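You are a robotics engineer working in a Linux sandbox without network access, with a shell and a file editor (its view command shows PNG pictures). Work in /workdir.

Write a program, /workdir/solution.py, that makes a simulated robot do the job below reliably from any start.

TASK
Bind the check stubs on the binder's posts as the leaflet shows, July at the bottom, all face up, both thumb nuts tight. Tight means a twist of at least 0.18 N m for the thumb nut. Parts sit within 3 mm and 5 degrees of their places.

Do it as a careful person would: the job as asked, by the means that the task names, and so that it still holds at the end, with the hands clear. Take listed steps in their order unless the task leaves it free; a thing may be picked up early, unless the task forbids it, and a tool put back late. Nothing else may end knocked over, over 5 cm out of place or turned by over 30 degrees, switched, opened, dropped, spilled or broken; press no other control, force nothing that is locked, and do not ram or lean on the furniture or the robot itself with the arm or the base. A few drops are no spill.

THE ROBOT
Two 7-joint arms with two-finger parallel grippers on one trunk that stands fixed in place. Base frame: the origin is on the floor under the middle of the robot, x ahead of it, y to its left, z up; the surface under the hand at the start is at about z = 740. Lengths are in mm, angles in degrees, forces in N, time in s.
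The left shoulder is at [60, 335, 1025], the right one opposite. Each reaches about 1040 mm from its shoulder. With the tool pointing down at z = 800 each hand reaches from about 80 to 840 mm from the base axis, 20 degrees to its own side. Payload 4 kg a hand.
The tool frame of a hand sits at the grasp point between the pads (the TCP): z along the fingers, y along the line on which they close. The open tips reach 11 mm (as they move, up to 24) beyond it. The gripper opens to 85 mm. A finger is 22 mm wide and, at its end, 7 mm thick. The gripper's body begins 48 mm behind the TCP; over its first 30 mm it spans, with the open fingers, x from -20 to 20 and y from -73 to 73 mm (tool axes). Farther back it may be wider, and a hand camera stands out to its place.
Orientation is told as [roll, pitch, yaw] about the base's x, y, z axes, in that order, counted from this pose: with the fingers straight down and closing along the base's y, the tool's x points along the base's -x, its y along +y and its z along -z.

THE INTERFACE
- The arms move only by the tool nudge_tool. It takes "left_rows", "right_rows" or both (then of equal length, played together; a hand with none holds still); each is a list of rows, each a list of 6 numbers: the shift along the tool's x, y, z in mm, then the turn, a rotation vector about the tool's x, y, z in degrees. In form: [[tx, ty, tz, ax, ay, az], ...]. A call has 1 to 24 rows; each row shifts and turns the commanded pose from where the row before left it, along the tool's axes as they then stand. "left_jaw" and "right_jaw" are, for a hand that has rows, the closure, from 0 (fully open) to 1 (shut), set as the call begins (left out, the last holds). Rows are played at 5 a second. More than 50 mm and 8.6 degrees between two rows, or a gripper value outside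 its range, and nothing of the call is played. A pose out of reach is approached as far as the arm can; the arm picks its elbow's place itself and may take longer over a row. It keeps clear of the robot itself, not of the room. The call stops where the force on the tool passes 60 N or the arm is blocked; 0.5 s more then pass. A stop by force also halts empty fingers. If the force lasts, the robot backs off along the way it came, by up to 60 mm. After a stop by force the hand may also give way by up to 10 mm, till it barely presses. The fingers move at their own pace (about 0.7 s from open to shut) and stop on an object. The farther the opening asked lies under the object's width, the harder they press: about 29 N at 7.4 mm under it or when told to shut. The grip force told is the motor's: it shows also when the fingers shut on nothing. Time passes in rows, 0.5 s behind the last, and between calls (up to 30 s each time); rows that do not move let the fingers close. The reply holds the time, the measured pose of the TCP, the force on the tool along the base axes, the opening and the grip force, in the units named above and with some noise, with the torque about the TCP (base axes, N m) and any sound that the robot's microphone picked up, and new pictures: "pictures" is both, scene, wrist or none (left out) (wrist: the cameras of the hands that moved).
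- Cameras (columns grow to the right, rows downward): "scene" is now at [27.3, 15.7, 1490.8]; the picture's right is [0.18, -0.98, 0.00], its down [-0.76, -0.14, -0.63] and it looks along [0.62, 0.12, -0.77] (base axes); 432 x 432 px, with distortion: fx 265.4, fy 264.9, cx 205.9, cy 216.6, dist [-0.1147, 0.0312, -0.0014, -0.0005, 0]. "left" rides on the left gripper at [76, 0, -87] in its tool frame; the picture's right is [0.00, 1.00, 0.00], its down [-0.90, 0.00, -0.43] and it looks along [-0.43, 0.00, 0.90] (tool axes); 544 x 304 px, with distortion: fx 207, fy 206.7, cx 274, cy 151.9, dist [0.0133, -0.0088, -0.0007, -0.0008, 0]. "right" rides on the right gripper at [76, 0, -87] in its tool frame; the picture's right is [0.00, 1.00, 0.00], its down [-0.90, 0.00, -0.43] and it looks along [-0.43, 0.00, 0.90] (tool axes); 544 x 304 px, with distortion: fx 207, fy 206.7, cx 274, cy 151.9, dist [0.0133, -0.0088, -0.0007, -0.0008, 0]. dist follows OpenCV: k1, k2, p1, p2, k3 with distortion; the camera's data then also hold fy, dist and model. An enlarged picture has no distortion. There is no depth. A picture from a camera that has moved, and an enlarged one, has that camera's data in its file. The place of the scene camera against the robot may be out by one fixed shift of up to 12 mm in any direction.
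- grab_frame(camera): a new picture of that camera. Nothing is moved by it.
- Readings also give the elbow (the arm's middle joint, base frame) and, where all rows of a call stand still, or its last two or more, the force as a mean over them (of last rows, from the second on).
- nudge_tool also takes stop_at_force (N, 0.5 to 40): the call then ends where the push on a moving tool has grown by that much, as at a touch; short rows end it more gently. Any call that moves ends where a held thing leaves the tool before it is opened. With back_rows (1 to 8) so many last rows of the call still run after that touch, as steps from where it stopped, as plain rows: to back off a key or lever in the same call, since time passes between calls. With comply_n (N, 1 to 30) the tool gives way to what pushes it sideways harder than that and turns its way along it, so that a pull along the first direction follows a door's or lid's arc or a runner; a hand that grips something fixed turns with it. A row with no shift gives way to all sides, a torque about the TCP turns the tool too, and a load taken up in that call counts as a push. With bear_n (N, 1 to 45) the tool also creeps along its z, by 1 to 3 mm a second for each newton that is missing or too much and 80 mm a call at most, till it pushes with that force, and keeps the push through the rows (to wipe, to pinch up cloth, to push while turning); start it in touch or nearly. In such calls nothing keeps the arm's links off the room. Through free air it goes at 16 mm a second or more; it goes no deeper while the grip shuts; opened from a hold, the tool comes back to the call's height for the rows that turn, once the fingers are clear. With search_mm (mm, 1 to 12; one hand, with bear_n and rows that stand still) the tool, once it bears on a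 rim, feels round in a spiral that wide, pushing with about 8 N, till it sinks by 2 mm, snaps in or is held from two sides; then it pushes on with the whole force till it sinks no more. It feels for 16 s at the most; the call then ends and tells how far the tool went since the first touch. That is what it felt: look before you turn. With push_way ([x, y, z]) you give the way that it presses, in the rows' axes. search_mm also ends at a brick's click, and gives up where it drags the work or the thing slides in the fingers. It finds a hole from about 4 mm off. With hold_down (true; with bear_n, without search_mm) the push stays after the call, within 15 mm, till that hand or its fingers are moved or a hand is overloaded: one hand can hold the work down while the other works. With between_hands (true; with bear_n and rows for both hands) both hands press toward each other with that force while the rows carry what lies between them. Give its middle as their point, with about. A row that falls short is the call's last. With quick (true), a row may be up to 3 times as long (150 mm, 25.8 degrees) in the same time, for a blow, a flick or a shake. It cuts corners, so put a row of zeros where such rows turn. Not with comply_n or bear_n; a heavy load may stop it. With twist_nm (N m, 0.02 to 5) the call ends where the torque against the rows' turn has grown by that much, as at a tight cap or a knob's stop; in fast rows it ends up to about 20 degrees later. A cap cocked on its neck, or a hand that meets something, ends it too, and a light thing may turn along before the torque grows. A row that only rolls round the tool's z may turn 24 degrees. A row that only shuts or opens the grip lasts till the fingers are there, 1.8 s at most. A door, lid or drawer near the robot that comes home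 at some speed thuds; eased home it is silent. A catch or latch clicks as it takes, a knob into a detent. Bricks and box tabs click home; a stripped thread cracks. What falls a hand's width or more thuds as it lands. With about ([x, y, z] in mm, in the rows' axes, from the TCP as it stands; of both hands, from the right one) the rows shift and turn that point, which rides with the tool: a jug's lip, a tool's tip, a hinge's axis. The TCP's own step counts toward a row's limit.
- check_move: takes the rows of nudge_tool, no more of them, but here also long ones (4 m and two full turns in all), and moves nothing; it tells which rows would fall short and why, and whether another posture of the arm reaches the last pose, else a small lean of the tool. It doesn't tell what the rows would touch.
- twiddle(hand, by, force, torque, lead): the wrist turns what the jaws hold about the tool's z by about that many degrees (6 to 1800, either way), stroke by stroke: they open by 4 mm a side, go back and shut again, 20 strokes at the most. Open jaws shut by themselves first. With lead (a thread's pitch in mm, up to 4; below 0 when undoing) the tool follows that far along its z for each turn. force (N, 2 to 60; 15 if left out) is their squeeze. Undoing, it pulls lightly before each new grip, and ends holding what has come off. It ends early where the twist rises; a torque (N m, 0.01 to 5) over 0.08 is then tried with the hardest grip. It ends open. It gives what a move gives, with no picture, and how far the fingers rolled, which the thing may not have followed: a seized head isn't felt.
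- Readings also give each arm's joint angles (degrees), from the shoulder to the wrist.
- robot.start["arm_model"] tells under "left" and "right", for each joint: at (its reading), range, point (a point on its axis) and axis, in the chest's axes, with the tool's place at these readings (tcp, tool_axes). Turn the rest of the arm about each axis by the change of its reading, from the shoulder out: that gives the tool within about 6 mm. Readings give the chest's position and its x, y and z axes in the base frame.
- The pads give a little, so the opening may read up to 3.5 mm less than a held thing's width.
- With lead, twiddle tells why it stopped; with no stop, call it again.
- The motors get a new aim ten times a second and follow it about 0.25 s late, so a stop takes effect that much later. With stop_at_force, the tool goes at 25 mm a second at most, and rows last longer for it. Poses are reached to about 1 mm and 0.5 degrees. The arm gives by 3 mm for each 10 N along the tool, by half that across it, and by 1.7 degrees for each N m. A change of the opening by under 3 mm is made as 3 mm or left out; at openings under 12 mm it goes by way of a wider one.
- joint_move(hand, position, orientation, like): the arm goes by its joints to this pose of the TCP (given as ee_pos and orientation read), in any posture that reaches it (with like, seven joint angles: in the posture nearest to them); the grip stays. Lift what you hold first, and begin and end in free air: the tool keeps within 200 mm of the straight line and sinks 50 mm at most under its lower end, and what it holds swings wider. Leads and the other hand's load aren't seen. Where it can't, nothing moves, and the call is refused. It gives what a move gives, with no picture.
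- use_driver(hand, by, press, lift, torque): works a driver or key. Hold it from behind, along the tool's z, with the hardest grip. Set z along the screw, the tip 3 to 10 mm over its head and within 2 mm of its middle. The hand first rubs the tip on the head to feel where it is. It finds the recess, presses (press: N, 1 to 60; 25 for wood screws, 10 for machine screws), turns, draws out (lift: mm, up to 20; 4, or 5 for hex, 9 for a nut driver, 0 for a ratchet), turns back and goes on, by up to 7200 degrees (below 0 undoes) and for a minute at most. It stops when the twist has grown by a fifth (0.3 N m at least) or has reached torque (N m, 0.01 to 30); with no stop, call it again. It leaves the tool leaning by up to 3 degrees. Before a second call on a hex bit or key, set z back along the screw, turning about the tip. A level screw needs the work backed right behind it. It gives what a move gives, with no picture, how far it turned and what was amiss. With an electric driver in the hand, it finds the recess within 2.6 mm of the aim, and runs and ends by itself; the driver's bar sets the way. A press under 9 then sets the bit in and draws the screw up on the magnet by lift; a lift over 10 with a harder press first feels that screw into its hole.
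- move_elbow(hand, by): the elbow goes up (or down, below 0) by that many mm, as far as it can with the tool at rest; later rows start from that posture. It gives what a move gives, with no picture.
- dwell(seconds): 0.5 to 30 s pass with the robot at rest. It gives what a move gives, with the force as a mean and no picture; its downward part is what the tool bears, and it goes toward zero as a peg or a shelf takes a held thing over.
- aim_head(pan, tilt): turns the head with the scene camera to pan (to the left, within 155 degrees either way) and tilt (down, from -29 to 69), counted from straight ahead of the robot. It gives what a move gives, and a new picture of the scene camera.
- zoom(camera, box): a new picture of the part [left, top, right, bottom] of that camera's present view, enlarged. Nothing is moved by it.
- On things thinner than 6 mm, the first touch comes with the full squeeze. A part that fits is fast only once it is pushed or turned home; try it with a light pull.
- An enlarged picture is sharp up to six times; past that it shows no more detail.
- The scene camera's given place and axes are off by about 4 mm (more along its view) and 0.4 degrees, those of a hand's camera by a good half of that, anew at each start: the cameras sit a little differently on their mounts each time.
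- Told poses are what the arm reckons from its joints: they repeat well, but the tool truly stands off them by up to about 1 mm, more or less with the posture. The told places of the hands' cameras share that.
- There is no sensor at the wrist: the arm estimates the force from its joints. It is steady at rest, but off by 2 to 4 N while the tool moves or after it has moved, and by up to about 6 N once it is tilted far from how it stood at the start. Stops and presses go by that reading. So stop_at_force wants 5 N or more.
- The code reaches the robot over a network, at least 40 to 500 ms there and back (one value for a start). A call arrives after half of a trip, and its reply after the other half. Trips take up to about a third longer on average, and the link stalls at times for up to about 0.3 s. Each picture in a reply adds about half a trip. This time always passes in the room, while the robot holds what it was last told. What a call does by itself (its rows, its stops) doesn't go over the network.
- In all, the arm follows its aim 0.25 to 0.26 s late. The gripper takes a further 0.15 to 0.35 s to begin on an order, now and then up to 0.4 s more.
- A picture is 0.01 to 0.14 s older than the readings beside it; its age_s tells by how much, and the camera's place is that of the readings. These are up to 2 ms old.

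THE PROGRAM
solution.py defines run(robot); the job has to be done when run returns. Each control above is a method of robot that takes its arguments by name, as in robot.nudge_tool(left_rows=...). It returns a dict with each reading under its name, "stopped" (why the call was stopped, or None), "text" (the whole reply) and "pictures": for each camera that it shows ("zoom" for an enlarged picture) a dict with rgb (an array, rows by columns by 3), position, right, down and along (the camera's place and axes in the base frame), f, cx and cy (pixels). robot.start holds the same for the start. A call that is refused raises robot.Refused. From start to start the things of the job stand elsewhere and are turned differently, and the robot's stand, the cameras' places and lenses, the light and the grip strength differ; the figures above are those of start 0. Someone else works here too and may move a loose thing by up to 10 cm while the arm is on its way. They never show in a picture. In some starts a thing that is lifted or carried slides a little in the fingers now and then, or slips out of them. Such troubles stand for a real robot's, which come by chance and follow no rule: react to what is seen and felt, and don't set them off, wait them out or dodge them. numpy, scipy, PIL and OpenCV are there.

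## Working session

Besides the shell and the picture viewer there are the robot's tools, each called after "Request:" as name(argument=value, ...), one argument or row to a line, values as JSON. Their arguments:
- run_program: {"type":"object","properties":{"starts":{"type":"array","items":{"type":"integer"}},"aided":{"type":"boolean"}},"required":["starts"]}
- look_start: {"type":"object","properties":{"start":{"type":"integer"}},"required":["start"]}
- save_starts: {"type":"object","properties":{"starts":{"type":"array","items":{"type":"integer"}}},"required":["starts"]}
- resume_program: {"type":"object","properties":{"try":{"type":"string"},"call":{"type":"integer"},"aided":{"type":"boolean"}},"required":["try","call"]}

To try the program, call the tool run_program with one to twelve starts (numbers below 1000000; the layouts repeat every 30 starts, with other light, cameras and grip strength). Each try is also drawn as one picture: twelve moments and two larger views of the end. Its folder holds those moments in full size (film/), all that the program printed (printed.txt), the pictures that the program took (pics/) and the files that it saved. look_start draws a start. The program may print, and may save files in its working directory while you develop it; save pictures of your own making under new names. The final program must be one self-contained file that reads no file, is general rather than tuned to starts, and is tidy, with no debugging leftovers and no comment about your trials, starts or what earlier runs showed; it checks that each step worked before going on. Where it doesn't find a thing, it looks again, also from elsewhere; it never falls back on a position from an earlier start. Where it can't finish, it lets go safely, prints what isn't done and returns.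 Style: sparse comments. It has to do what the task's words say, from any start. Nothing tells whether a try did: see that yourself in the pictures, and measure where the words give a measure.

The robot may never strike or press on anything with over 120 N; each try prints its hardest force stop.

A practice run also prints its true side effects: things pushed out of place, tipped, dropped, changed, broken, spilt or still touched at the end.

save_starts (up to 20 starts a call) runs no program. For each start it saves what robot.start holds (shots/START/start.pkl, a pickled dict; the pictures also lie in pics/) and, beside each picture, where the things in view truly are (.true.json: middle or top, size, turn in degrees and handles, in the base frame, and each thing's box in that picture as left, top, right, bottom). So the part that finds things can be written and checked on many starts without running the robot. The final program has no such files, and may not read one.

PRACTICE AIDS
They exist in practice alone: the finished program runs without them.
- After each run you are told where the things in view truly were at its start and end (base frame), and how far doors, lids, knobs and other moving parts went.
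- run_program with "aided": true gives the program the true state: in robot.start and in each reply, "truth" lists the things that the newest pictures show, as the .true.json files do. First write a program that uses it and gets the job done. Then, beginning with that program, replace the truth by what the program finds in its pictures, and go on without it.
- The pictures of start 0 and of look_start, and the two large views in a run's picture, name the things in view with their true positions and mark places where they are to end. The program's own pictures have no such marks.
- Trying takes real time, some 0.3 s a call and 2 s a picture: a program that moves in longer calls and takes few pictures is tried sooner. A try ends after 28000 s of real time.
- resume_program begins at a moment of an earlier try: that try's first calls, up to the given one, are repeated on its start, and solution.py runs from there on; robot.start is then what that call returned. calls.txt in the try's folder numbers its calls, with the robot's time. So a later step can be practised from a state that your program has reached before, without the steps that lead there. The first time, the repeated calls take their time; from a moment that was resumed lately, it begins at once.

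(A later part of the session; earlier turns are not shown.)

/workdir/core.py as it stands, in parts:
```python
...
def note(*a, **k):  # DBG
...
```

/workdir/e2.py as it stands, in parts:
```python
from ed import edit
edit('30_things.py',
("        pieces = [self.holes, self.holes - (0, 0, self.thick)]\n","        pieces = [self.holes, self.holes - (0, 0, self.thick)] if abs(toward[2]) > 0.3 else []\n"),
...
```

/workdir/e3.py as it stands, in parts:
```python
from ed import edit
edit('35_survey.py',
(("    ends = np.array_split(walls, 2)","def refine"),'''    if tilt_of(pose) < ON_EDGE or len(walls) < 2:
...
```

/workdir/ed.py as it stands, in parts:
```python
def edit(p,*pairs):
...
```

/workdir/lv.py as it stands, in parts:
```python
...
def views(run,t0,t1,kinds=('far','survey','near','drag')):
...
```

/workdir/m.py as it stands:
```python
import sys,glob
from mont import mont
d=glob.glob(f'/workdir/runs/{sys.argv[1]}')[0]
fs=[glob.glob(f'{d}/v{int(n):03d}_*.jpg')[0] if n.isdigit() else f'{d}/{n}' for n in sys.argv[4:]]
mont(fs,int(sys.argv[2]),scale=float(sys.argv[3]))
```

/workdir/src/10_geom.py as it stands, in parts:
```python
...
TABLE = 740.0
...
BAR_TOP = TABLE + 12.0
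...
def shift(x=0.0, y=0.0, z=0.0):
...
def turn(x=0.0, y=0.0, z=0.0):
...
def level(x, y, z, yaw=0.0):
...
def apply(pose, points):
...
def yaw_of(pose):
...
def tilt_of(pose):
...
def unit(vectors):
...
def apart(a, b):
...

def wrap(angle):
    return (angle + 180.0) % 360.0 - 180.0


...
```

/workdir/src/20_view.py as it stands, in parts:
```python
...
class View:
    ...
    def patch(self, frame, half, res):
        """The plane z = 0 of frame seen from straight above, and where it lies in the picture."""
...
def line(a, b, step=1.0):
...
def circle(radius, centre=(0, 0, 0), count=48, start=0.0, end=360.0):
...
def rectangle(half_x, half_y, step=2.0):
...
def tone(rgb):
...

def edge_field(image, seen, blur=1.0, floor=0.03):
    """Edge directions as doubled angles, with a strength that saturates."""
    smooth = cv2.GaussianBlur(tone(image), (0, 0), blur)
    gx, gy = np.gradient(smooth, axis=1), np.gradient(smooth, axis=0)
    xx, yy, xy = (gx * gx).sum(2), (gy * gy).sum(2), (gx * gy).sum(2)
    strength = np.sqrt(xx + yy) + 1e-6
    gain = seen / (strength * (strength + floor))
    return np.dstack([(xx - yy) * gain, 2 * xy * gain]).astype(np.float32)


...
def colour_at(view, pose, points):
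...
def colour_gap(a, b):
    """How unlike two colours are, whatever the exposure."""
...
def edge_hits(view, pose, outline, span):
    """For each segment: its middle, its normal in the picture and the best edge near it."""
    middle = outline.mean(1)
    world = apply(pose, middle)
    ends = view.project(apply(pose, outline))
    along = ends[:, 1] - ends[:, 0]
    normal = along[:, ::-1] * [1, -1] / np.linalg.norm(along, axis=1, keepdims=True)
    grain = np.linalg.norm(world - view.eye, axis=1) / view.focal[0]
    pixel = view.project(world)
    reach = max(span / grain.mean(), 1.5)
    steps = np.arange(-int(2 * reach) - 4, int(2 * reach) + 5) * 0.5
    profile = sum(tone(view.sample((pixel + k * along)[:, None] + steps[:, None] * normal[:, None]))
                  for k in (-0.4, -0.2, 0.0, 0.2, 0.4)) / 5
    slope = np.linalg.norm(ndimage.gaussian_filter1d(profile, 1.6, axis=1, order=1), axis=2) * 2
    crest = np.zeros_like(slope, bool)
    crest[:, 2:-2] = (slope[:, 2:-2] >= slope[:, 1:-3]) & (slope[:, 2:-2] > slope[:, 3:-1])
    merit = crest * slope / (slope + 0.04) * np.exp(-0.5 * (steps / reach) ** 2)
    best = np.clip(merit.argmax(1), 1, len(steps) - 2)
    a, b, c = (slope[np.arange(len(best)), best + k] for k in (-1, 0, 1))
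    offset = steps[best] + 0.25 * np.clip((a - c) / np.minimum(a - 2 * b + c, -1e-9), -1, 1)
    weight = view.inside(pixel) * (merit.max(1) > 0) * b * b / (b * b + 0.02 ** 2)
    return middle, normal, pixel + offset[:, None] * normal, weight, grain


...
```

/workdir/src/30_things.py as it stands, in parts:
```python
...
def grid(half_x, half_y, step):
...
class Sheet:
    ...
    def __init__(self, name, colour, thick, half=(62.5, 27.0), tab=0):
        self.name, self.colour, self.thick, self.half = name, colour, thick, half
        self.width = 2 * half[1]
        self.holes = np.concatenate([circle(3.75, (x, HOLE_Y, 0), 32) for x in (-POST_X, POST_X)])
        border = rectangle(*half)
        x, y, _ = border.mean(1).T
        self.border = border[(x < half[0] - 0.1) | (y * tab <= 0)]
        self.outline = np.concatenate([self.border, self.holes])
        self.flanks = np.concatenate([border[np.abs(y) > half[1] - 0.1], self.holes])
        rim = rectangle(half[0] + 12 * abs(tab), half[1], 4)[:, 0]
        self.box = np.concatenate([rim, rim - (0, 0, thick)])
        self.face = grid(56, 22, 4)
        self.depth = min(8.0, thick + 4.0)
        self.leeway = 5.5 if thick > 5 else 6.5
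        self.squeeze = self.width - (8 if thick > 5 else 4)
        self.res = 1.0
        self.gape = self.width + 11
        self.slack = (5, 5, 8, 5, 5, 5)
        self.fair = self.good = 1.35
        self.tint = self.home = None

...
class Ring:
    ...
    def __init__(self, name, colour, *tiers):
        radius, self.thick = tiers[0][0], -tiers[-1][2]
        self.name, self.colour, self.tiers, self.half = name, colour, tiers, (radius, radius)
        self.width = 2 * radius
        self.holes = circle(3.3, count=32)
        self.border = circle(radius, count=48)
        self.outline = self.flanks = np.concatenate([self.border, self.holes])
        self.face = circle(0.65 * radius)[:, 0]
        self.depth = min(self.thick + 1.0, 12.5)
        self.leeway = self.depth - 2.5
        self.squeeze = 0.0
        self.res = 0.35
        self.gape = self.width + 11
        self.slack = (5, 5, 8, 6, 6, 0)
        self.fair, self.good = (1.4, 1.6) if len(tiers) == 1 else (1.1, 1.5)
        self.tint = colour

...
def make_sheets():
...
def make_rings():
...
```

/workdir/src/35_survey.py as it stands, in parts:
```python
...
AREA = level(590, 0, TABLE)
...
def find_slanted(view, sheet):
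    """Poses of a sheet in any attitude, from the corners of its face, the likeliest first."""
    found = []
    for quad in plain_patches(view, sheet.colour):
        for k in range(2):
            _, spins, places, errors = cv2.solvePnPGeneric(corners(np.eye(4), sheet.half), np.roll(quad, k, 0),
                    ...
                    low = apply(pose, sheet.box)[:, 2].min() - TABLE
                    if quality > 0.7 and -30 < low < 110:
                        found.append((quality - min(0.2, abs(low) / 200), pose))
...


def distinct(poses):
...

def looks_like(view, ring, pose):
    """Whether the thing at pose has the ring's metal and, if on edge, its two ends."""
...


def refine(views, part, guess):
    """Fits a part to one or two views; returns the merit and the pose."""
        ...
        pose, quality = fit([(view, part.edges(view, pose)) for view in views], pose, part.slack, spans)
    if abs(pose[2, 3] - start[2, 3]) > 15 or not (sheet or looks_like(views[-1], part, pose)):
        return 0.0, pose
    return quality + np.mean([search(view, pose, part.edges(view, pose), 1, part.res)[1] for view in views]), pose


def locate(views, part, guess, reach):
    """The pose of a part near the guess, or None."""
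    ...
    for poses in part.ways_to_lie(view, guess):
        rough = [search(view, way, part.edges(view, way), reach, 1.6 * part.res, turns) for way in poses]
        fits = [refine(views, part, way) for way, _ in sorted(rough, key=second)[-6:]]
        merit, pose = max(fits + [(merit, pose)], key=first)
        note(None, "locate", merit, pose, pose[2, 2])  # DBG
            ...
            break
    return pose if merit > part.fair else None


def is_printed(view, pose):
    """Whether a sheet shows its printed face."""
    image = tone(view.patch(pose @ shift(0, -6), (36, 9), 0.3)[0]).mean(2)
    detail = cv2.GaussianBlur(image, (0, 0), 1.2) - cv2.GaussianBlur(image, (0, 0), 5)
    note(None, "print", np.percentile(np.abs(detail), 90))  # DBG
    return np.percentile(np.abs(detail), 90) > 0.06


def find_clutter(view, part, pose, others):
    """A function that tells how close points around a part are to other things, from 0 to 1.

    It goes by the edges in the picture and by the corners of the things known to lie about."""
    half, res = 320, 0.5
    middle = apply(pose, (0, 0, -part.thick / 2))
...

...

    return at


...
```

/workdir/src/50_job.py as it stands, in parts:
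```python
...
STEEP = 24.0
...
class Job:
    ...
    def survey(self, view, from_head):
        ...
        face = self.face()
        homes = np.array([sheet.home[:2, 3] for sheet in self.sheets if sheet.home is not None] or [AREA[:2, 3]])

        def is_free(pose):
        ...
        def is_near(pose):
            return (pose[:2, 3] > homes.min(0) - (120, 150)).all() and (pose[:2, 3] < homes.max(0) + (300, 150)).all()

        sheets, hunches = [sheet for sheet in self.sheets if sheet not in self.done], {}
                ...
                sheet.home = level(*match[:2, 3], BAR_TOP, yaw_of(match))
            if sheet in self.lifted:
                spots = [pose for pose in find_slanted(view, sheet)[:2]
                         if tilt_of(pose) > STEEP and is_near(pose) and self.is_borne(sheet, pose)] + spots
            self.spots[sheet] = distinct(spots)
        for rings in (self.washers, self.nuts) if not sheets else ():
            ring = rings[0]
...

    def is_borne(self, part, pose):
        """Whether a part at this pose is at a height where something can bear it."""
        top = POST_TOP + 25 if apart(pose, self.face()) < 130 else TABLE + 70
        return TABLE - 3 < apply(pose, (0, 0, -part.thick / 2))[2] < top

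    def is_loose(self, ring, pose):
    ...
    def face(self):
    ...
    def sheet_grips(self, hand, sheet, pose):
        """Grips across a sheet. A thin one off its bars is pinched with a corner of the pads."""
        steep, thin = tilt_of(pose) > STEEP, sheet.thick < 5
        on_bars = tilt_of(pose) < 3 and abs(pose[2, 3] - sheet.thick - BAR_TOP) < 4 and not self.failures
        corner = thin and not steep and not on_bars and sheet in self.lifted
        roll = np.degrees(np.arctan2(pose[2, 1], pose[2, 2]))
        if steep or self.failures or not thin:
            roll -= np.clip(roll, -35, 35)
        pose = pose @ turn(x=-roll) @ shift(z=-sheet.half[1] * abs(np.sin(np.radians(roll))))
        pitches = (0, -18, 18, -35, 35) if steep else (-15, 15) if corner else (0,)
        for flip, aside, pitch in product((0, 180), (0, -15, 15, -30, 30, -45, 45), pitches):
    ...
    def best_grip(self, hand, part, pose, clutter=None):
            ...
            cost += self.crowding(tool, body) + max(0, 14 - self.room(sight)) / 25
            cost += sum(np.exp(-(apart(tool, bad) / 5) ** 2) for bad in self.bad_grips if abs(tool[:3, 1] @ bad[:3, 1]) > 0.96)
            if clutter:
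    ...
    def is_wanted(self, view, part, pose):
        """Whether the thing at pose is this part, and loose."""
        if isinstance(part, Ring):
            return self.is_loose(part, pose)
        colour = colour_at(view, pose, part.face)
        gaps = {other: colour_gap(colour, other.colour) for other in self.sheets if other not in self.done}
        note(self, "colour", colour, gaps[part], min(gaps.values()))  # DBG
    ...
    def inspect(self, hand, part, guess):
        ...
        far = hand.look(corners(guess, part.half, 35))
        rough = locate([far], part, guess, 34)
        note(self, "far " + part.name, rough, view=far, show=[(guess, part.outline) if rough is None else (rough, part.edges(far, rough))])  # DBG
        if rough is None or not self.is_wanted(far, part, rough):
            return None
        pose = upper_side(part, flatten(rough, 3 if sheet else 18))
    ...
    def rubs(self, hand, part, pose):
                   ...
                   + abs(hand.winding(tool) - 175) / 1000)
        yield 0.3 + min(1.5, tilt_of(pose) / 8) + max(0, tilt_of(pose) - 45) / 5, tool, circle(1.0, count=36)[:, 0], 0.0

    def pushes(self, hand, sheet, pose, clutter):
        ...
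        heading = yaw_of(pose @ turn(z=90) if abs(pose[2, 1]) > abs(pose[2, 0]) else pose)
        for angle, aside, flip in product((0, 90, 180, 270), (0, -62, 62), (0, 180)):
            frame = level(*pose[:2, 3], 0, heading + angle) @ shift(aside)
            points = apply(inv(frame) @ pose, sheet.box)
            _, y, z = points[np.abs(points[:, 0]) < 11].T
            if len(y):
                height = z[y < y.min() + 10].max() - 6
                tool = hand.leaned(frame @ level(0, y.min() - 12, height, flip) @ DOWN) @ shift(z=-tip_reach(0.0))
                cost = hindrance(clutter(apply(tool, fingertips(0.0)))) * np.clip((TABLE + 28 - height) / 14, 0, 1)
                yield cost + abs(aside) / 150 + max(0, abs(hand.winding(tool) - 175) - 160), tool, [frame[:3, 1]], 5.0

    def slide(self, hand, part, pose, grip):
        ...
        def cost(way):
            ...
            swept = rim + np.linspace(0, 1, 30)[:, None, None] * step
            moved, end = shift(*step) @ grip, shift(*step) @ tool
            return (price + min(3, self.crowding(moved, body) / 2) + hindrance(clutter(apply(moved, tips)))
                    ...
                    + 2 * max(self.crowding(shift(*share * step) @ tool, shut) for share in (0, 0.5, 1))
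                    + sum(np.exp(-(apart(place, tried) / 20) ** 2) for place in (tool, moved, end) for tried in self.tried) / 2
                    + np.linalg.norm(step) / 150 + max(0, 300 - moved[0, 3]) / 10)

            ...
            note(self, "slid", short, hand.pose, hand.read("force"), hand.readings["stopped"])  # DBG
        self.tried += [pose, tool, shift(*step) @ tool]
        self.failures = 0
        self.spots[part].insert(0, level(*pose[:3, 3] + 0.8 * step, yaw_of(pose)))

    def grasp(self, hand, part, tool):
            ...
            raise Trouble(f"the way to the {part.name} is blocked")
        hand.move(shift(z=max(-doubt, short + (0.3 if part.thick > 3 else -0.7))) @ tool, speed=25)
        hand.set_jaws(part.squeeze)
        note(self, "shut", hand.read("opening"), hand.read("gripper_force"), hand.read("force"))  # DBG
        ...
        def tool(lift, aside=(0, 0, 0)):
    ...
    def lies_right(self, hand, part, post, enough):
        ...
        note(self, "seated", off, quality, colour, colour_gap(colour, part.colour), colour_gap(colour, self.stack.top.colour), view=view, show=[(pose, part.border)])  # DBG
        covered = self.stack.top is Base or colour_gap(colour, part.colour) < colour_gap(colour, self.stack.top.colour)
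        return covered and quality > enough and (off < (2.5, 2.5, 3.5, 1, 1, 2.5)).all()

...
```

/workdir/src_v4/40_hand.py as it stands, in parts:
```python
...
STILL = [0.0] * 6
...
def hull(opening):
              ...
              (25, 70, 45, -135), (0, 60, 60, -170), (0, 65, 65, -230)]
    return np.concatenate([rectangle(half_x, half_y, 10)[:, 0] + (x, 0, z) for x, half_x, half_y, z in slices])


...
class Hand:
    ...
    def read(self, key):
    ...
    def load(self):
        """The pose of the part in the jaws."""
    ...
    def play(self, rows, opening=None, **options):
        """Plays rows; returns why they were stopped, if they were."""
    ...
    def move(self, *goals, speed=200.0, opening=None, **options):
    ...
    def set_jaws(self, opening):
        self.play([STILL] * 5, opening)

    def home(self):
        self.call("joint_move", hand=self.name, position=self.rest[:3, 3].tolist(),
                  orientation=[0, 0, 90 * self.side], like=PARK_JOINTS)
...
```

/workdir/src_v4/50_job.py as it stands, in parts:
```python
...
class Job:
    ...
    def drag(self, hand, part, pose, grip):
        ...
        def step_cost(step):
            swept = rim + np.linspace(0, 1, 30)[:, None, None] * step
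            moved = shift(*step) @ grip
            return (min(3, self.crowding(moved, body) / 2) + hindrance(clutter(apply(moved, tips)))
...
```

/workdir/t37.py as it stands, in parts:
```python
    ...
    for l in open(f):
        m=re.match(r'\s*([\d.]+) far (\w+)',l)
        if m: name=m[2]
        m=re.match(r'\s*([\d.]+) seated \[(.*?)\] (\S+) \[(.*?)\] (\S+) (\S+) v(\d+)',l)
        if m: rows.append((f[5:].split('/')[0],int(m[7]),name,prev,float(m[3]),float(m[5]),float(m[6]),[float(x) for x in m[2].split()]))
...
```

View /workdir/pics/a.png

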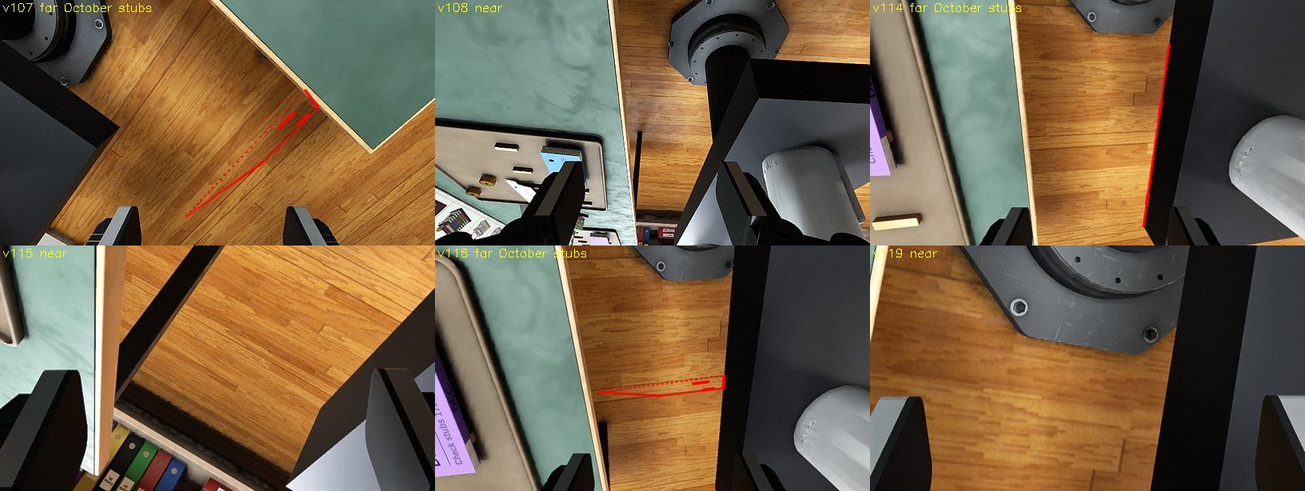

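```bash
cd /workdir && cat > e1.py <<'EOF'
from ed import edit
edit('20_view.py',
('normal = along[:, ::-1] * [1, -1] / np.linalg.norm(along, axis=1, keepdims=True)','normal = unit(along[:, ::-1] * [1, -1])'),
('''def edge_field(''','''def detail(image):
    """The fine contrast at each point of a grey picture."""
    return np.abs(cv2.GaussianBlur(image, (0, 0), 1.2) - cv2.GaussianBlur(image, (0, 0), 5))


def edge_field('''))
edit('35_survey.py',
('''def looks_like(view, ring, pose):''','''def is_printed(view, pose):
    """Whether a sheet shows its printed face."""
    return np.percentile(detail(tone(view.patch(pose @ shift(0, -6), (36, 9), 0.3)[0]).mean(2)), 90) > 0.06


def shows_hub(view, nut, pose):
    """Whether a nut that lies flat has its hub turned up."""
    disc = pose if pose[2, 2] > 0 else pose @ shift(z=nut.tiers[0][2])
    radius = np.hypot(*np.mgrid[-48:49, -48:49]) / 4
    return np.percentile(detail(tone(view.patch(disc, 12, 0.25)[0][..., 0]))[np.abs(radius - 8) < 2], 90) > 0.062


def looks_like(view, ring, pose):'''),
(('def is_printed(view, pose):\n    """Whether a sheet shows its printed face."""\n    image','def find_clutter'),''),
('''def refine(views, part, guess):''','''def is_measurable(view, part, pose):
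    """A sheet seen edge on would match any line."""
    return isinstance(part, Ring) or abs(unit(view.eye - pose[:3, 3]) @ pose[:3, 2]) > 0.3


def refine(views, part, guess):'''),
('''    if abs(pose[2, 3] - start[2, 3]) > 15 or not (sheet or looks_like(views[-1], part, pose)):
        return 0.0, pose
''','''    view = views[-1]
    if abs(pose[2, 3] - start[2, 3]) > 15 or not (is_measurable if sheet else looks_like)(view, part, pose):
        return 0.0, pose
    if part.name == "thumb nut" and len(views) > 1 and tilt_of(pose) < 25 and shows_hub(view, part, pose) == (pose[2, 2] > 0):
        return 0.0, pose
'''),
('for way in poses]\n        fits','for way in poses\n                 if is_measurable(view, part, way)]\n        fits'),
('return pose if merit > part.fair else None','return pose if merit > part.fair - 0.2 * (isinstance(part, Sheet) and len(views) > 1) else None'),
('if quality > 0.7 and -30 < low < 110:','if quality > 0.7 and -30 < low < 110 and is_measurable(view, sheet, pose):'),
)
edit('30_things.py',
('''        self.face = grid(56, 22, 4)
''','''        self.face = grid(56, 22, 4)
        self.margins = [grid(50, 2, 2) + (0, y, 0) for y in (-22, 22)] + [grid(2, 18, 2) + (x, 0, 0) for x in (-57, 57)]
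'''),
('''        self.face = circle(0.65 * radius)[:, 0]
''','''        self.face = circle(0.65 * radius)[:, 0]
        self.margins = [self.face]
'''))
edit('40_hand.py',
('''    return np.concatenate([rectangle(half_x, half_y, 10)[:, 0] + (x, 0, z) for x, half_x, half_y, z in slices])
''','''    points = np.concatenate([rectangle(half_x, half_y, 7)[:, 0] + (x, 0, z) for x, half_x, half_y, z in slices])
    return points[(points[:, 2] < -30) | (np.abs(points[:, 1]) >= jaw)]
'''),
('''        self.play([STILL] * 5, opening)
''','''        self.play([STILL] * 5, opening)
        if self.read("gripper_force") < 3 and abs(self.read("opening") - opening) > 3:
            self.play([STILL] * 10)
'''))
edit('50_job.py',
('''        covered = self.stack.top is Base or colour_gap(colour, part.colour) < colour_gap(colour, self.stack.top.colour)
''','''        colours = np.array([colour_at(view, pose, margin) for margin in part.margins])
        covered = self.stack.top is Base or (colour_gap(colours, part.colour) < colour_gap(colours, self.stack.top.colour)).all()
'''),
('''        colour = colour_at(view, pose, part.face)
        note(self, "seated"''','''        colour = colour_at(view, pose, part.face)  # DBG
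        note(self, "seated"'''),
('''            if sheet in self.lifted:
                spots = [pose for pose in find_slanted(view, sheet)[:2]
                         if tilt_of(pose) > STEEP and is_near(pose) and self.is_borne(sheet, pose)] + spots
            self.spots[sheet] = distinct(spots)
''','''            if sheet in self.lifted:
                spots = [pose for pose in find_slanted(view, sheet)[:2] if tilt_of(pose) > STEEP] + spots
            self.spots[sheet] = distinct(pose for pose in spots if is_near(pose) and self.is_borne(sheet, pose))
'''),
('''        homes = np.array([sheet.home[:2, 3] for sheet in self.sheets if sheet.home is not None] or [AREA[:2, 3]])
''','''        homes = np.array([sheet.home[:2, 3] for sheet in self.sheets if sheet.home is not None])
'''),
('''            return (pose[:2, 3] > homes.min(0) - (120, 150)).all() and (pose[:2, 3] < homes.max(0) + (300, 150)).all()
''','''            if len(homes) < len(self.sheets) - 1:
                return True
            return (pose[:2, 3] > homes.min(0) - (110, 150)).all() and (pose[:2, 3] < homes.max(0) + (300, 150)).all()
'''),
('''    def is_borne(self, part, pose):''','''    def is_borne(self, part, pose, doubt=0.0):'''),
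('return TABLE - 3 < apply(pose, (0, 0, -part.thick / 2))[2] < top','return TABLE - 3 - doubt < apply(pose, (0, 0, -part.thick / 2))[2] < top + doubt'),
(('''        steep, thin = tilt_of(pose) > STEEP, sheet.thick < 5''','''        pitches = (0, -18'''),
'''        steep, thin = tilt_of(pose) > STEEP, sheet.thick < 5
        corner = thin and not steep and bool(self.failures or tilt_of(pose) > 3 or abs(pose[2, 3] - BAR_TOP - 3) > 6)
        roll = np.degrees(np.arctan2(pose[2, 1], pose[2, 2]))
        ignored = roll - np.clip(roll - thin * np.clip(roll, -12, 12), -35, 35)
        pose = pose @ turn(x=-ignored) @ shift(z=-sheet.half[1] * abs(np.sin(np.radians(ignored))))
'''),
('''        rough = locate([far], part, guess, 34)
''','''        rough = locate([far], part, guess, 34)
        if rough is not None and not self.is_wanted(far, part, rough):
            rough = locate([far], part, guess, 10)
'''),
('''        if isinstance(part, Ring):
            return self.is_loose(part, pose)
        colour''','''        if not self.is_borne(part, pose, 25):
            return False
        if isinstance(part, Ring):
            return self.is_loose(part, pose)
        colour'''),
('''        yield 0.3 + min(1.5, tilt_of(pose) / 8) + max(0, tilt_of(pose) - 45) / 5, tool''',
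 '''        yield 0.3 + min(1.5, tilt_of(pose) / 8) + max(0, tilt_of(pose) - 45) / 5 + 4 * (part.thick < 5), tool'''),
('for angle, aside, flip in product((0, 90, 180, 270), (0, -62, 62), (0, 180)):','for angle, aside, spin in product(range(0, 360, 90), (0, -62, 62), range(0, 360, 90)):'),
('np.abs(points[:, 0]) < 11].T','np.abs(points[:, 0]) < 9].T'),
('y.min() - 12, height, flip)','y.min() - 15, height, spin)'),
('tool, [frame[:3, 1]], 5.0','tool, [frame[:3, 1]], 10.0'),
('''                    + sum(np.exp(-(apart(place, tried) / 20) ** 2) for place in (tool, moved, end) for tried in self.tried) / 2
''','''                    + sum(closeness(moved, then) + 2 * closeness(pose, then) * max(0, unit(step) @ along) ** 6
                          for then, along in self.tried)
'''),
('moved, end = shift(*step) @ grip, shift(*step) @ tool','moved = shift(*step) @ grip'),
('self.tried += [pose, tool, shift(*step) @ tool]','self.tried.append((pose, unit(step)))'),
('''        self.spots[part].insert(0, level(*pose[:3, 3] + 0.8 * step, yaw_of(pose)))
''','''        self.spots[part][:0] = distinct([level(*pose[:3, 3] + 0.7 * step, yaw_of(pose)), pose])
'''),
('cost += sum(np.exp(-(apart(tool, bad) / 5) ** 2) for bad','cost += sum(closeness(tool, bad, 5) for bad'),
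('''        hand.move(shift(z=max(-doubt, short + (0.3 if part.thick > 3 else -0.7))) @ tool, speed=25)
''','''        clearance = 0.3 if part.thick > 3 else -0.7 - 5 * abs(tool[2, 1])
        hand.move(shift(z=max(-doubt, short + clearance)) @ tool, speed=25)
'''),
)
edit('10_geom.py',('''def wrap(angle):''','''def closeness(a, b, width=20.0):
    return np.exp(-(apart(a, b) / width) ** 2)


def wrap(angle):'''))
EOF
python3 e1.py && python3 build.py && cat > t40.py <<'EOF'
import pickle,subprocess,re,glob
from t10 import *
S=make_sheets(); W,N=make_rings(); names=[s.name.split()[0] for s in S]; res={}
for f in sorted(glob.glob('runs/03[3-57]_*/log.txt')):
    name=None; prev=''
    for l in open(f):
        m=re.match(r'\s*([\d.]+) far (\w+)',l)
        if m: name=m[2]
        m=re.match(r'\s*([\d.]+) seated \[(.*?)\] (\S+) \[(.*?)\] (\S+) (\S+) v(\d+)',l)
        if m and name in names[1:] and prev=='low' and float(m[3])>0.76:
            k=names.index(name); view,ps=load(f[5:].split('/')[0],int(m[7]))
            c=np.array([colour_at(view,ps[0],g) for g in S[k].margins])
            res.setdefault(name,[]).append(((colour_gap(c,S[k].colour)-colour_gap(c,S[k-1].colour)).max(),f[5:-8],int(m[7])))
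        k=l.split()[1]
        if k in('low','TROUBLE','press'): prev=k
for n,v in res.items():
    v.sort(); print(n,len(v),'median %.2f'%v[len(v)//2][0],[(round(float(a),2),b,c) for a,b,c in v[-2:]])
view,ps=load('037_start17',86); c=np.array([colour_at(view,ps[0],g) for g in S[3].margins]); print(colour_gap(c,S[3].colour)-colour_gap(c,S[2].colour))
EOF
python3 t40.py
```

```text
August 19 median -0.87 [(-0.76, '037_start8', 89), (-0.68, '033_start31', 65)]
September 23 median -0.82 [(-0.54, '037_start9', 95), (-0.54, '035_start9', 139)]
October 16 median -0.95 [(-0.87, '033_start32', 88), (-0.83, '033_start27', 147)]
November 15 median -1.61 [(-1.4, '035_start9', 222), (-1.28, '033_start32', 98)]
December 14 median -0.56 [(-0.48, '037_start27', 285), (-0.39, '033_start27', 165)]
fourth 10 median -0.41 [(-0.36, '035_start9', 311), (-0.33, '037_start27', 432)]
cover 11 median -0.54 [(-0.25, '033_start26', 123), (0.02, '033_start27', 189)]
third 10 median -0.48 [(-0.44, '037_start13', 129), (-0.38, '037_start9', 127)]
[ 0.27338453  0.3098588  -0.38950461 -0.44950362]
```

```bash
cd /workdir && ls && wc -l src/*.py && cat t40.py && python3 m.py 033_start27 1 1 189
```

```text
__pycache__
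build.py
clut.pkl
core.py
core_old.py
dbg.py
dev.py
e1.py
e2.py
e3.py
ed.py
exp1.py
exp2.py
exp3.py
exp4.py
exp5.py
exp6.py
exp7.py
exp8.py
exp9.py
final.py
inject.py
lg.py
lv.py
m.py
m1.py
mock.py
mont.py
nutdata.pkl
nutsides.pkl
pics
rings_core.pkl
rings_core_old.pkl
rs.py
runs
seated.pkl
sh.py
shots
solution.py
solution_v4.py
src
src_v1
src_v2
src_v3
src_v4
start0
stub_inject.py
stub_plain.py
t1.py
t10.py
t11.py
t12.py
t13.py
t14.py
t15.py
t16.py
t17.py
t18.py
t19.py
t2.py
t20.py
t21.py
t22.py
t23.py
t24.py
t3.py
t30.py
t31.py
t32.py
t33.py
t34.py
t35.py
t36.py
t37.py
t38.py
t39.py
t4.py
t40.py
t5.py
t6.py
t7.py
t8.py
t9.py
tr.py
viz.py
   89 src/10_geom.py
    3 src/15_dbg.py
  276 src/20_view.py
  154 src/30_things.py
  303 src/35_survey.py
  159 src/40_hand.py
  850 src/50_job.py
 1834 total
import pickle,subprocess,re,glob
from t10 import *
S=make_sheets(); W,N=make_rings(); names=[s.name.split()[0] for s in S]; res={}
for f in sorted(glob.glob('runs/03[3-57]_*/log.txt')):
    name=None; prev=''
    for l in open(f):
        m=re.match(r'\s*([\d.]+) far (\w+)',l)
        if m: name=m[2]
        m=re.match(r'\s*([\d.]+) seated \[(.*?)\] (\S+) \[(.*?)\] (\S+) (\S+) v(\d+)',l)
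        if m and name in names[1:] and prev=='low' and float(m[3])>0.76:
            k=names.index(name); view,ps=load(f[5:].split('/')[0],int(m[7]))
            c=np.array([colour_at(view,ps[0],g) for g in S[k].margins])
            res.setdefault(name,[]).append(((colour_gap(c,S[k].colour)-colour_gap(c,S[k-1].colour)).max(),f[5:-8],int(m[7])))
        k=l.split()[1]
        if k in('low','TROUBLE','press'): prev=k
for n,v in res.items():
    v.sort(); print(n,len(v),'median %.2f'%v[len(v)//2][0],[(round(float(a),2),b,c) for a,b,c in v[-2:]])
view,ps=load('037_start17',86); c=np.array([colour_at(view,ps[0],g) for g in S[3].margins]); print(colour_gap(c,S[3].colour)-colour_gap(c,S[2].colour))
```

```bash
cd /workdir && cat src/10_geom.py src/15_dbg.py src/20_view.py
```

```text
"""Binds check stubs, dividers, cover, washers and thumb nuts on a two-post binder."""
from contextlib import suppress
from itertools import product
from operator import itemgetter

import cv2
import numpy as np
from scipy import ndimage
from scipy.optimize import least_squares, linear_sum_assignment
from scipy.spatial.transform import Rotation

TABLE = 740.0
POST_TOP = TABLE + 100.0
BASE_TOP = TABLE + 7.5
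BAR_TOP = TABLE + 12.0
NUT_START = POST_TOP - 7.0
POST_X = 40.0
POSTS = (-POST_X, POST_X)
HOLE_Y = 16.0
ON_EDGE = 58.0
MAROON = (140, 81, 92)
DOWN = np.diag([-1.0, 1.0, -1.0, 1.0])


# ---------------------------------------------------------------- poses (4 x 4, mm and degrees)

def shift(x=0.0, y=0.0, z=0.0):
    pose = np.eye(4)
    pose[:3, 3] = x, y, z
    return pose


def turn(x=0.0, y=0.0, z=0.0):
    pose = np.eye(4)
    pose[:3, :3] = Rotation.from_rotvec([x, y, z], degrees=True).as_matrix()
    return pose


def twist(step):
    return shift(*step[:3]) @ turn(*step[3:])


def untwist(pose):
    return np.r_[pose[:3, 3], Rotation.from_matrix(pose[:3, :3]).as_rotvec(degrees=True)]


def level(x, y, z, yaw=0.0):
    return shift(x, y, z) @ turn(z=yaw)


def apply(pose, points):
    return np.asarray(points, float) @ pose[:3, :3].T + pose[:3, 3]


def yaw_of(pose):
    return np.degrees(np.arctan2(-pose[0, 1], pose[1, 1]))


def tilt_of(pose):
    return np.degrees(np.arccos(min(1.0, abs(pose[2, 2]))))


def lean_and_yaw(tool):
    """A tool's lean from straight down, as a rotation vector, and its yaw without that lean."""
    x, y, z = tool[:3, 2]
    lean = np.array([y, -x, 0]) / max(np.hypot(x, y), 1e-9) * np.degrees(np.arctan2(np.hypot(x, y), -z))
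    return lean, yaw_of(turn(*-lean) @ tool)


def unit(vectors):
    return vectors / np.maximum(np.linalg.norm(vectors, axis=-1, keepdims=True), 1e-9)


def apart(a, b):
    return np.linalg.norm(a[:2, 3] - b[:2, 3])


def closeness(a, b, width=20.0):
    return np.exp(-(apart(a, b) / width) ** 2)


def wrap(angle):
    return (angle + 180.0) % 360.0 - 180.0


inv = np.linalg.inv
first, second = itemgetter(0), itemgetter(1)


def note(*a, **k):  # DBG
    import dbg  # DBG
    dbg.note(*a, **k)  # DBG
# ---------------------------------------------------------------- pictures

def camera_pose(picture):
    pose = shift(*picture["position"])
    axes = np.column_stack([picture["right"], picture["down"], picture["along"]])
    pose[:3, :3] = Rotation.from_matrix(axes).as_matrix()
    return pose


class View:
    """A picture with its camera; fix corrects the camera's told pose."""

    def __init__(self, picture, fix=np.eye(4)):
        self.picture = picture
        self.told = camera_pose(picture)
        self.pose = self.told @ fix
        self.eye = self.pose[:3, 3]
        self.rgb = np.asarray(picture["rgb"], np.float32)
        self.size = np.array(self.rgb.shape[1::-1])
        self.focal = np.array([picture["f"], picture.get("fy", picture["f"])])
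        self.centre = np.array([picture["cx"], picture["cy"]])
        self.dist = np.array(picture.get("dist", np.zeros(5)), float)

    def project(self, points, pose=None):
        local = apply(inv(self.pose if pose is None else pose), points)
        flat = np.clip(local[..., :2] / np.maximum(local[..., 2:], 1.0), -2.0, 2.0)
        x, y = flat[..., 0], flat[..., 1]
        k1, k2, p1, p2, _ = self.dist
        r2 = x * x + y * y
        gain = 1 + k1 * r2 + k2 * r2 * r2
        bent = np.stack([x * gain + 2 * p1 * x * y + p2 * (r2 + 2 * x * x),
                         y * gain + 2 * p2 * x * y + p1 * (r2 + 2 * y * y)], -1)
        return bent * self.focal + self.centre

    def intrinsics(self):
        (fx, fy), (cx, cy) = self.focal, self.centre
        return np.array([[fx, 0, cx], [0, fy, cy], [0, 0, 1]])

    def matrix(self):
        return self.intrinsics() @ self.told[:3, :3].T

    def inside(self, pixels):
        return np.all((pixels >= 1) & (pixels <= self.size - 2), -1)

    def sample(self, pixels):
        maps = pixels.astype(np.float32)
        return cv2.remap(self.rgb, maps[..., 0], maps[..., 1], cv2.INTER_CUBIC,
                         borderMode=cv2.BORDER_REPLICATE)

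    def patch(self, frame, half, res):
        """The plane z = 0 of frame seen from straight above, and where it lies in the picture."""
        nx, ny = np.ceil(np.broadcast_to(half, 2) / res).astype(int)
        x, y = np.meshgrid(np.arange(-nx, nx + 1) * res, np.arange(-ny, ny + 1) * res)
        pixels = self.project(apply(frame, np.stack([x, y, 0 * x], -1)))
        return self.sample(pixels), self.inside(pixels)

    def cast(self, frame, points):
        """Where points given in frame appear on its plane z = 0."""
        eye = apply(inv(frame), self.eye)
        return (eye + (points - eye) * eye[2] / (eye[2] - points[..., 2:]))[..., :2]

    def grain(self, point):
        """Millimetres per pixel at a point."""
        return np.linalg.norm(point - self.eye) / self.focal[0]


# An outline is an array of short segments: (n, 2 ends, xyz).

def line(a, b, step=1.0):
    count = max(2, int(np.linalg.norm(np.subtract(a, b)) / step))
    points = np.linspace(a, b, count + 1)
    return np.stack([points[:-1], points[1:]], 1)


def circle(radius, centre=(0, 0, 0), count=48, start=0.0, end=360.0):
    angle = np.radians(np.linspace(start, end, count + 1))
    points = radius * np.stack([np.cos(angle), np.sin(angle), 0 * angle], -1) + centre
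    return np.stack([points[:-1], points[1:]], 1)


def polygon(corners, step=2.0):
    corners = [(x, y, 0.0) for x, y in corners]
    return np.concatenate([line(a, b, step) for a, b in zip(corners, corners[1:] + corners[:1])])


def rectangle(half_x, half_y, step=2.0):
    return polygon([(-half_x, -half_y), (half_x, -half_y), (half_x, half_y), (-half_x, half_y)], step)


def tone(rgb):
    return np.log(np.maximum(rgb, 0) + 30.0)


def detail(image):
    """The fine contrast at each point of a grey picture."""
    return np.abs(cv2.GaussianBlur(image, (0, 0), 1.2) - cv2.GaussianBlur(image, (0, 0), 5))


def edge_field(image, seen, blur=1.0, floor=0.03):
    """Edge directions as doubled angles, with a strength that saturates."""
    smooth = cv2.GaussianBlur(tone(image), (0, 0), blur)
    gx, gy = np.gradient(smooth, axis=1), np.gradient(smooth, axis=0)
    xx, yy, xy = (gx * gx).sum(2), (gy * gy).sum(2), (gx * gy).sum(2)
    strength = np.sqrt(xx + yy) + 1e-6
    gain = seen / (strength * (strength + floor))
    return np.dstack([(xx - yy) * gain, 2 * xy * gain]).astype(np.float32)


def stencil(segments, res, half):
    middle, along = segments.mean(1) / res + half, segments[:, 1] - segments[:, 0]
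    angle = 2 * np.arctan2(along[:, 0], -along[:, 1])
    value = np.stack([np.cos(angle), np.sin(angle)], -1) / len(segments)
    kernel = np.zeros((2 * half + 2, 2 * half + 2, 2), np.float32)
    base, part = np.floor(middle).astype(int), middle % 1
    for dx, dy in ((0, 0), (0, 1), (1, 0), (1, 1)):
        weight = np.abs(1 - dx - part[:, 0]) * np.abs(1 - dy - part[:, 1])
        np.add.at(kernel, (base[:, 1] + dy, base[:, 0] + dx), value * weight[:, None])
    return kernel[:-1, :-1]


def match_map(view, frame, outline, reach, res, turns):
    """How well the outline fits at each turn and shift within the plane of frame."""
    shapes = [view.cast(frame, apply(turn(z=angle), outline)) for angle in turns]
    half = int(max(np.abs(shape).max() for shape in shapes) / res) + 2
    steps = np.ceil(np.broadcast_to(reach, 2) / res)
    image, seen = view.patch(frame, (steps + half - 0.5) * res, res)
    field = edge_field(image, seen)
    return np.stack([cv2.matchTemplate(field, stencil(shape, res, half), cv2.TM_CCORR)
                     for shape in shapes])


def peak_shift(index, shape, res):
    return shift(*((np.array(index[::-1]) - (np.array(shape[::-1]) - 1) / 2) * res))


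def search(view, pose, outline, reach, res, turns=(0.0,)):
    """The best match of an outline that is slid and turned level from the pose, with its score."""
    frame = level(*pose[:3, 3], yaw_of(pose))
    tilt = inv(frame) @ pose
    outline = apply(tilt, outline)
    if np.abs(view.cast(frame, outline)).max() > 3 * np.abs(outline).max() + 20:
        return pose, 0.0
    scores = match_map(view, frame, outline, reach, res, turns)
    k, *index = np.unravel_index(scores.argmax(), scores.shape)
    return frame @ peak_shift(index, scores.shape[1:], res) @ turn(z=turns[k]) @ tilt, scores.max()


def candidates(view, frame, outline, reach, res, turns, spacing, count):
    """The best separate matches of a flat outline, as (pose, score)."""
    scores = match_map(view, frame, outline, reach, res, turns)
    best, angle = scores.max(0), scores.argmax(0)
    tops = np.argwhere(best == ndimage.maximum_filter(best, 2 * int(spacing / res) + 1))
    tops = tops[np.argsort(-best[tuple(tops.T)])[:count]]
    return [(frame @ peak_shift(top, best.shape, res) @ turn(z=turns[angle[tuple(top)]]), best[tuple(top)])
            for top in tops]


def colour_at(view, pose, points):
    pixels = view.project(apply(pose, points))
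    return np.median(view.sample(pixels[None])[0], 0)


def colour_gap(a, b):
    """How unlike two colours are, whatever the exposure."""
    a, b = np.clip(a, 0, 255), np.clip(b, 0, 255)
    ratio = np.log((a + 10.0) / (b + 10.0)) - 0.3 * np.log((270.0 - a) / (270.0 - b))
    return np.sqrt(3) * ratio.std(-1) + 0.15 * np.abs(ratio.mean(-1))


def edge_hits(view, pose, outline, span):
    """For each segment: its middle, its normal in the picture and the best edge near it."""
    middle = outline.mean(1)
    world = apply(pose, middle)
    ends = view.project(apply(pose, outline))
    along = ends[:, 1] - ends[:, 0]
    normal = unit(along[:, ::-1] * [1, -1])
    grain = np.linalg.norm(world - view.eye, axis=1) / view.focal[0]
    pixel = view.project(world)
    reach = max(span / grain.mean(), 1.5)
    steps = np.arange(-int(2 * reach) - 4, int(2 * reach) + 5) * 0.5
    profile = sum(tone(view.sample((pixel + k * along)[:, None] + steps[:, None] * normal[:, None]))
                  for k in (-0.4, -0.2, 0.0, 0.2, 0.4)) / 5
    slope = np.linalg.norm(ndimage.gaussian_filter1d(profile, 1.6, axis=1, order=1), axis=2) * 2
    crest = np.zeros_like(slope, bool)
    crest[:, 2:-2] = (slope[:, 2:-2] >= slope[:, 1:-3]) & (slope[:, 2:-2] > slope[:, 3:-1])
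    merit = crest * slope / (slope + 0.04) * np.exp(-0.5 * (steps / reach) ** 2)
    best = np.clip(merit.argmax(1), 1, len(steps) - 2)
    a, b, c = (slope[np.arange(len(best)), best + k] for k in (-1, 0, 1))
    offset = steps[best] + 0.25 * np.clip((a - c) / np.minimum(a - 2 * b + c, -1e-9), -1, 1)
    weight = view.inside(pixel) * (merit.max(1) > 0) * b * b / (b * b + 0.02 ** 2)
    return middle, normal, pixel + offset[:, None] * normal, weight, grain


def edge_errors(view, pose, hits, camera=None):
    middle, normal, target, _, grain = hits
    return ((view.project(apply(pose, middle), camera) - target) * normal).sum(1) * grain


SLIDE = (5, 5, 0, 0, 0, 0)
FLAT = (5, 5, 0, 0, 0, 5)


def fit(sights, pose, slack, spans):
    """Fits a pose to the edges in (view, outline) pairs; slack is its leeway per axis.

    Returns the pose and the share of the outlines that lies on edges."""
    slack = np.array(slack, float)
    free = np.flatnonzero(slack)
    step = np.zeros(6)
    for span in spans:
        hits = [edge_hits(view, pose @ twist(step), outline, span) for view, outline in sights]
        weight = np.concatenate([hit[3] for hit in hits])
        scale = np.maximum(span / 3, 0.5 * np.concatenate([hit[4] for hit in hits]))

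        def errors(trial):
            return np.concatenate([edge_errors(view, pose @ twist(trial), hit)
                                   for (view, _), hit in zip(sights, hits)]) / scale

        slopes = np.column_stack([errors(step + 0.01 * np.eye(6)[k]) for k in free])
        error = errors(step)
        slopes = (slopes - error[:, None]) / 0.01
        change = np.zeros(len(free))
        for _ in range(6):
            trust = weight / (1 + (error + slopes @ change) ** 2) ** 2
            normal = slopes.T @ (trust[:, None] * slopes) + np.diag(slack[free] ** -2)
            change = -np.linalg.solve(normal, slopes.T @ (trust * error) + step[free] / slack[free] ** 2)
        step[free] += change
    return pose @ twist(step), float(np.mean(weight * (np.abs(errors(step)) < 2)))


def crossing(sights):
    """The point nearest to the lines of sight in (view, pose) pairs."""
    rays = [pose[:3, 3] - view.eye for view, pose in sights]
    across = [np.eye(3) - np.outer(ray, ray) / (ray @ ray) for ray in rays]
    return np.linalg.solve(sum(across), sum(a @ view.eye for a, (view, _) in zip(across, sights)))


def enlarge(robot, camera, pixels, size):
    """A picture of a camera, enlarged to the given pixels."""
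    low, high = pixels.min(0), pixels.max(0)
    half = size / 2 * np.clip(((high - low) / size).max(), 1 / 6, 1.0)
    middle = np.clip((low + high) / 2, half, size - half)
    box = np.round(np.r_[middle - half, middle + half]).astype(int)
    return robot.zoom(camera=camera, box=box.tolist())["pictures"]["zoom"]


def exposure(whole, piece):
    """The gain that gives an enlarged picture the colours of the whole one."""
    pixels = np.mgrid[8:piece.size[0]:16, 8:piece.size[1]:16].T
    rays = np.dstack([pixels, np.ones(pixels.shape[:2])]) @ inv(piece.matrix()).T
    there = whole.sample(whole.project(piece.eye + 1000 * rays, whole.told))
    return np.median((there + 5) / (piece.sample(pixels) + 5), (0, 1))


def panorama(robot, camera, whole, points, focal):
    """One picture of a region at the given focal length, joined from enlarged ones."""
    power = focal / whole.focal[0]
    tile = whole.size / power
    pixels = np.clip(whole.project(points), 0, whole.size)
    low = np.minimum(pixels.min(0), whole.size - tile)
    high = np.maximum(pixels.max(0), low + tile)
    size = ((high - low) * power).astype(int)
    cx, cy = (whole.centre - low) * power
    joined = dict(whole.picture, rgb=np.zeros((size[1], size[0], 3), np.uint8), dist=np.zeros(5),
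                  f=focal, fy=focal, cx=cx, cy=cy)
    counts = np.ceil((high - low) / (0.93 * tile) - 0.08).astype(int)
    for y in np.linspace(low[1], high[1] - tile[1], counts[1]):
        for x in np.linspace(low[0], high[0] - tile[0], counts[0]):
            piece = View(enlarge(robot, camera, np.array([[x, y], [x, y] + tile]), whole.size))
            warp = View(joined).matrix() @ inv(piece.matrix())
            cover = cv2.warpPerspective(np.ones(piece.size[::-1], np.float32), warp, size) > 0.999
            rgb = cv2.warpPerspective(piece.rgb, warp, size)[cover]
            joined["rgb"][cover] = np.clip(rgb * exposure(whole, piece), 0, 255)
    return joined
```

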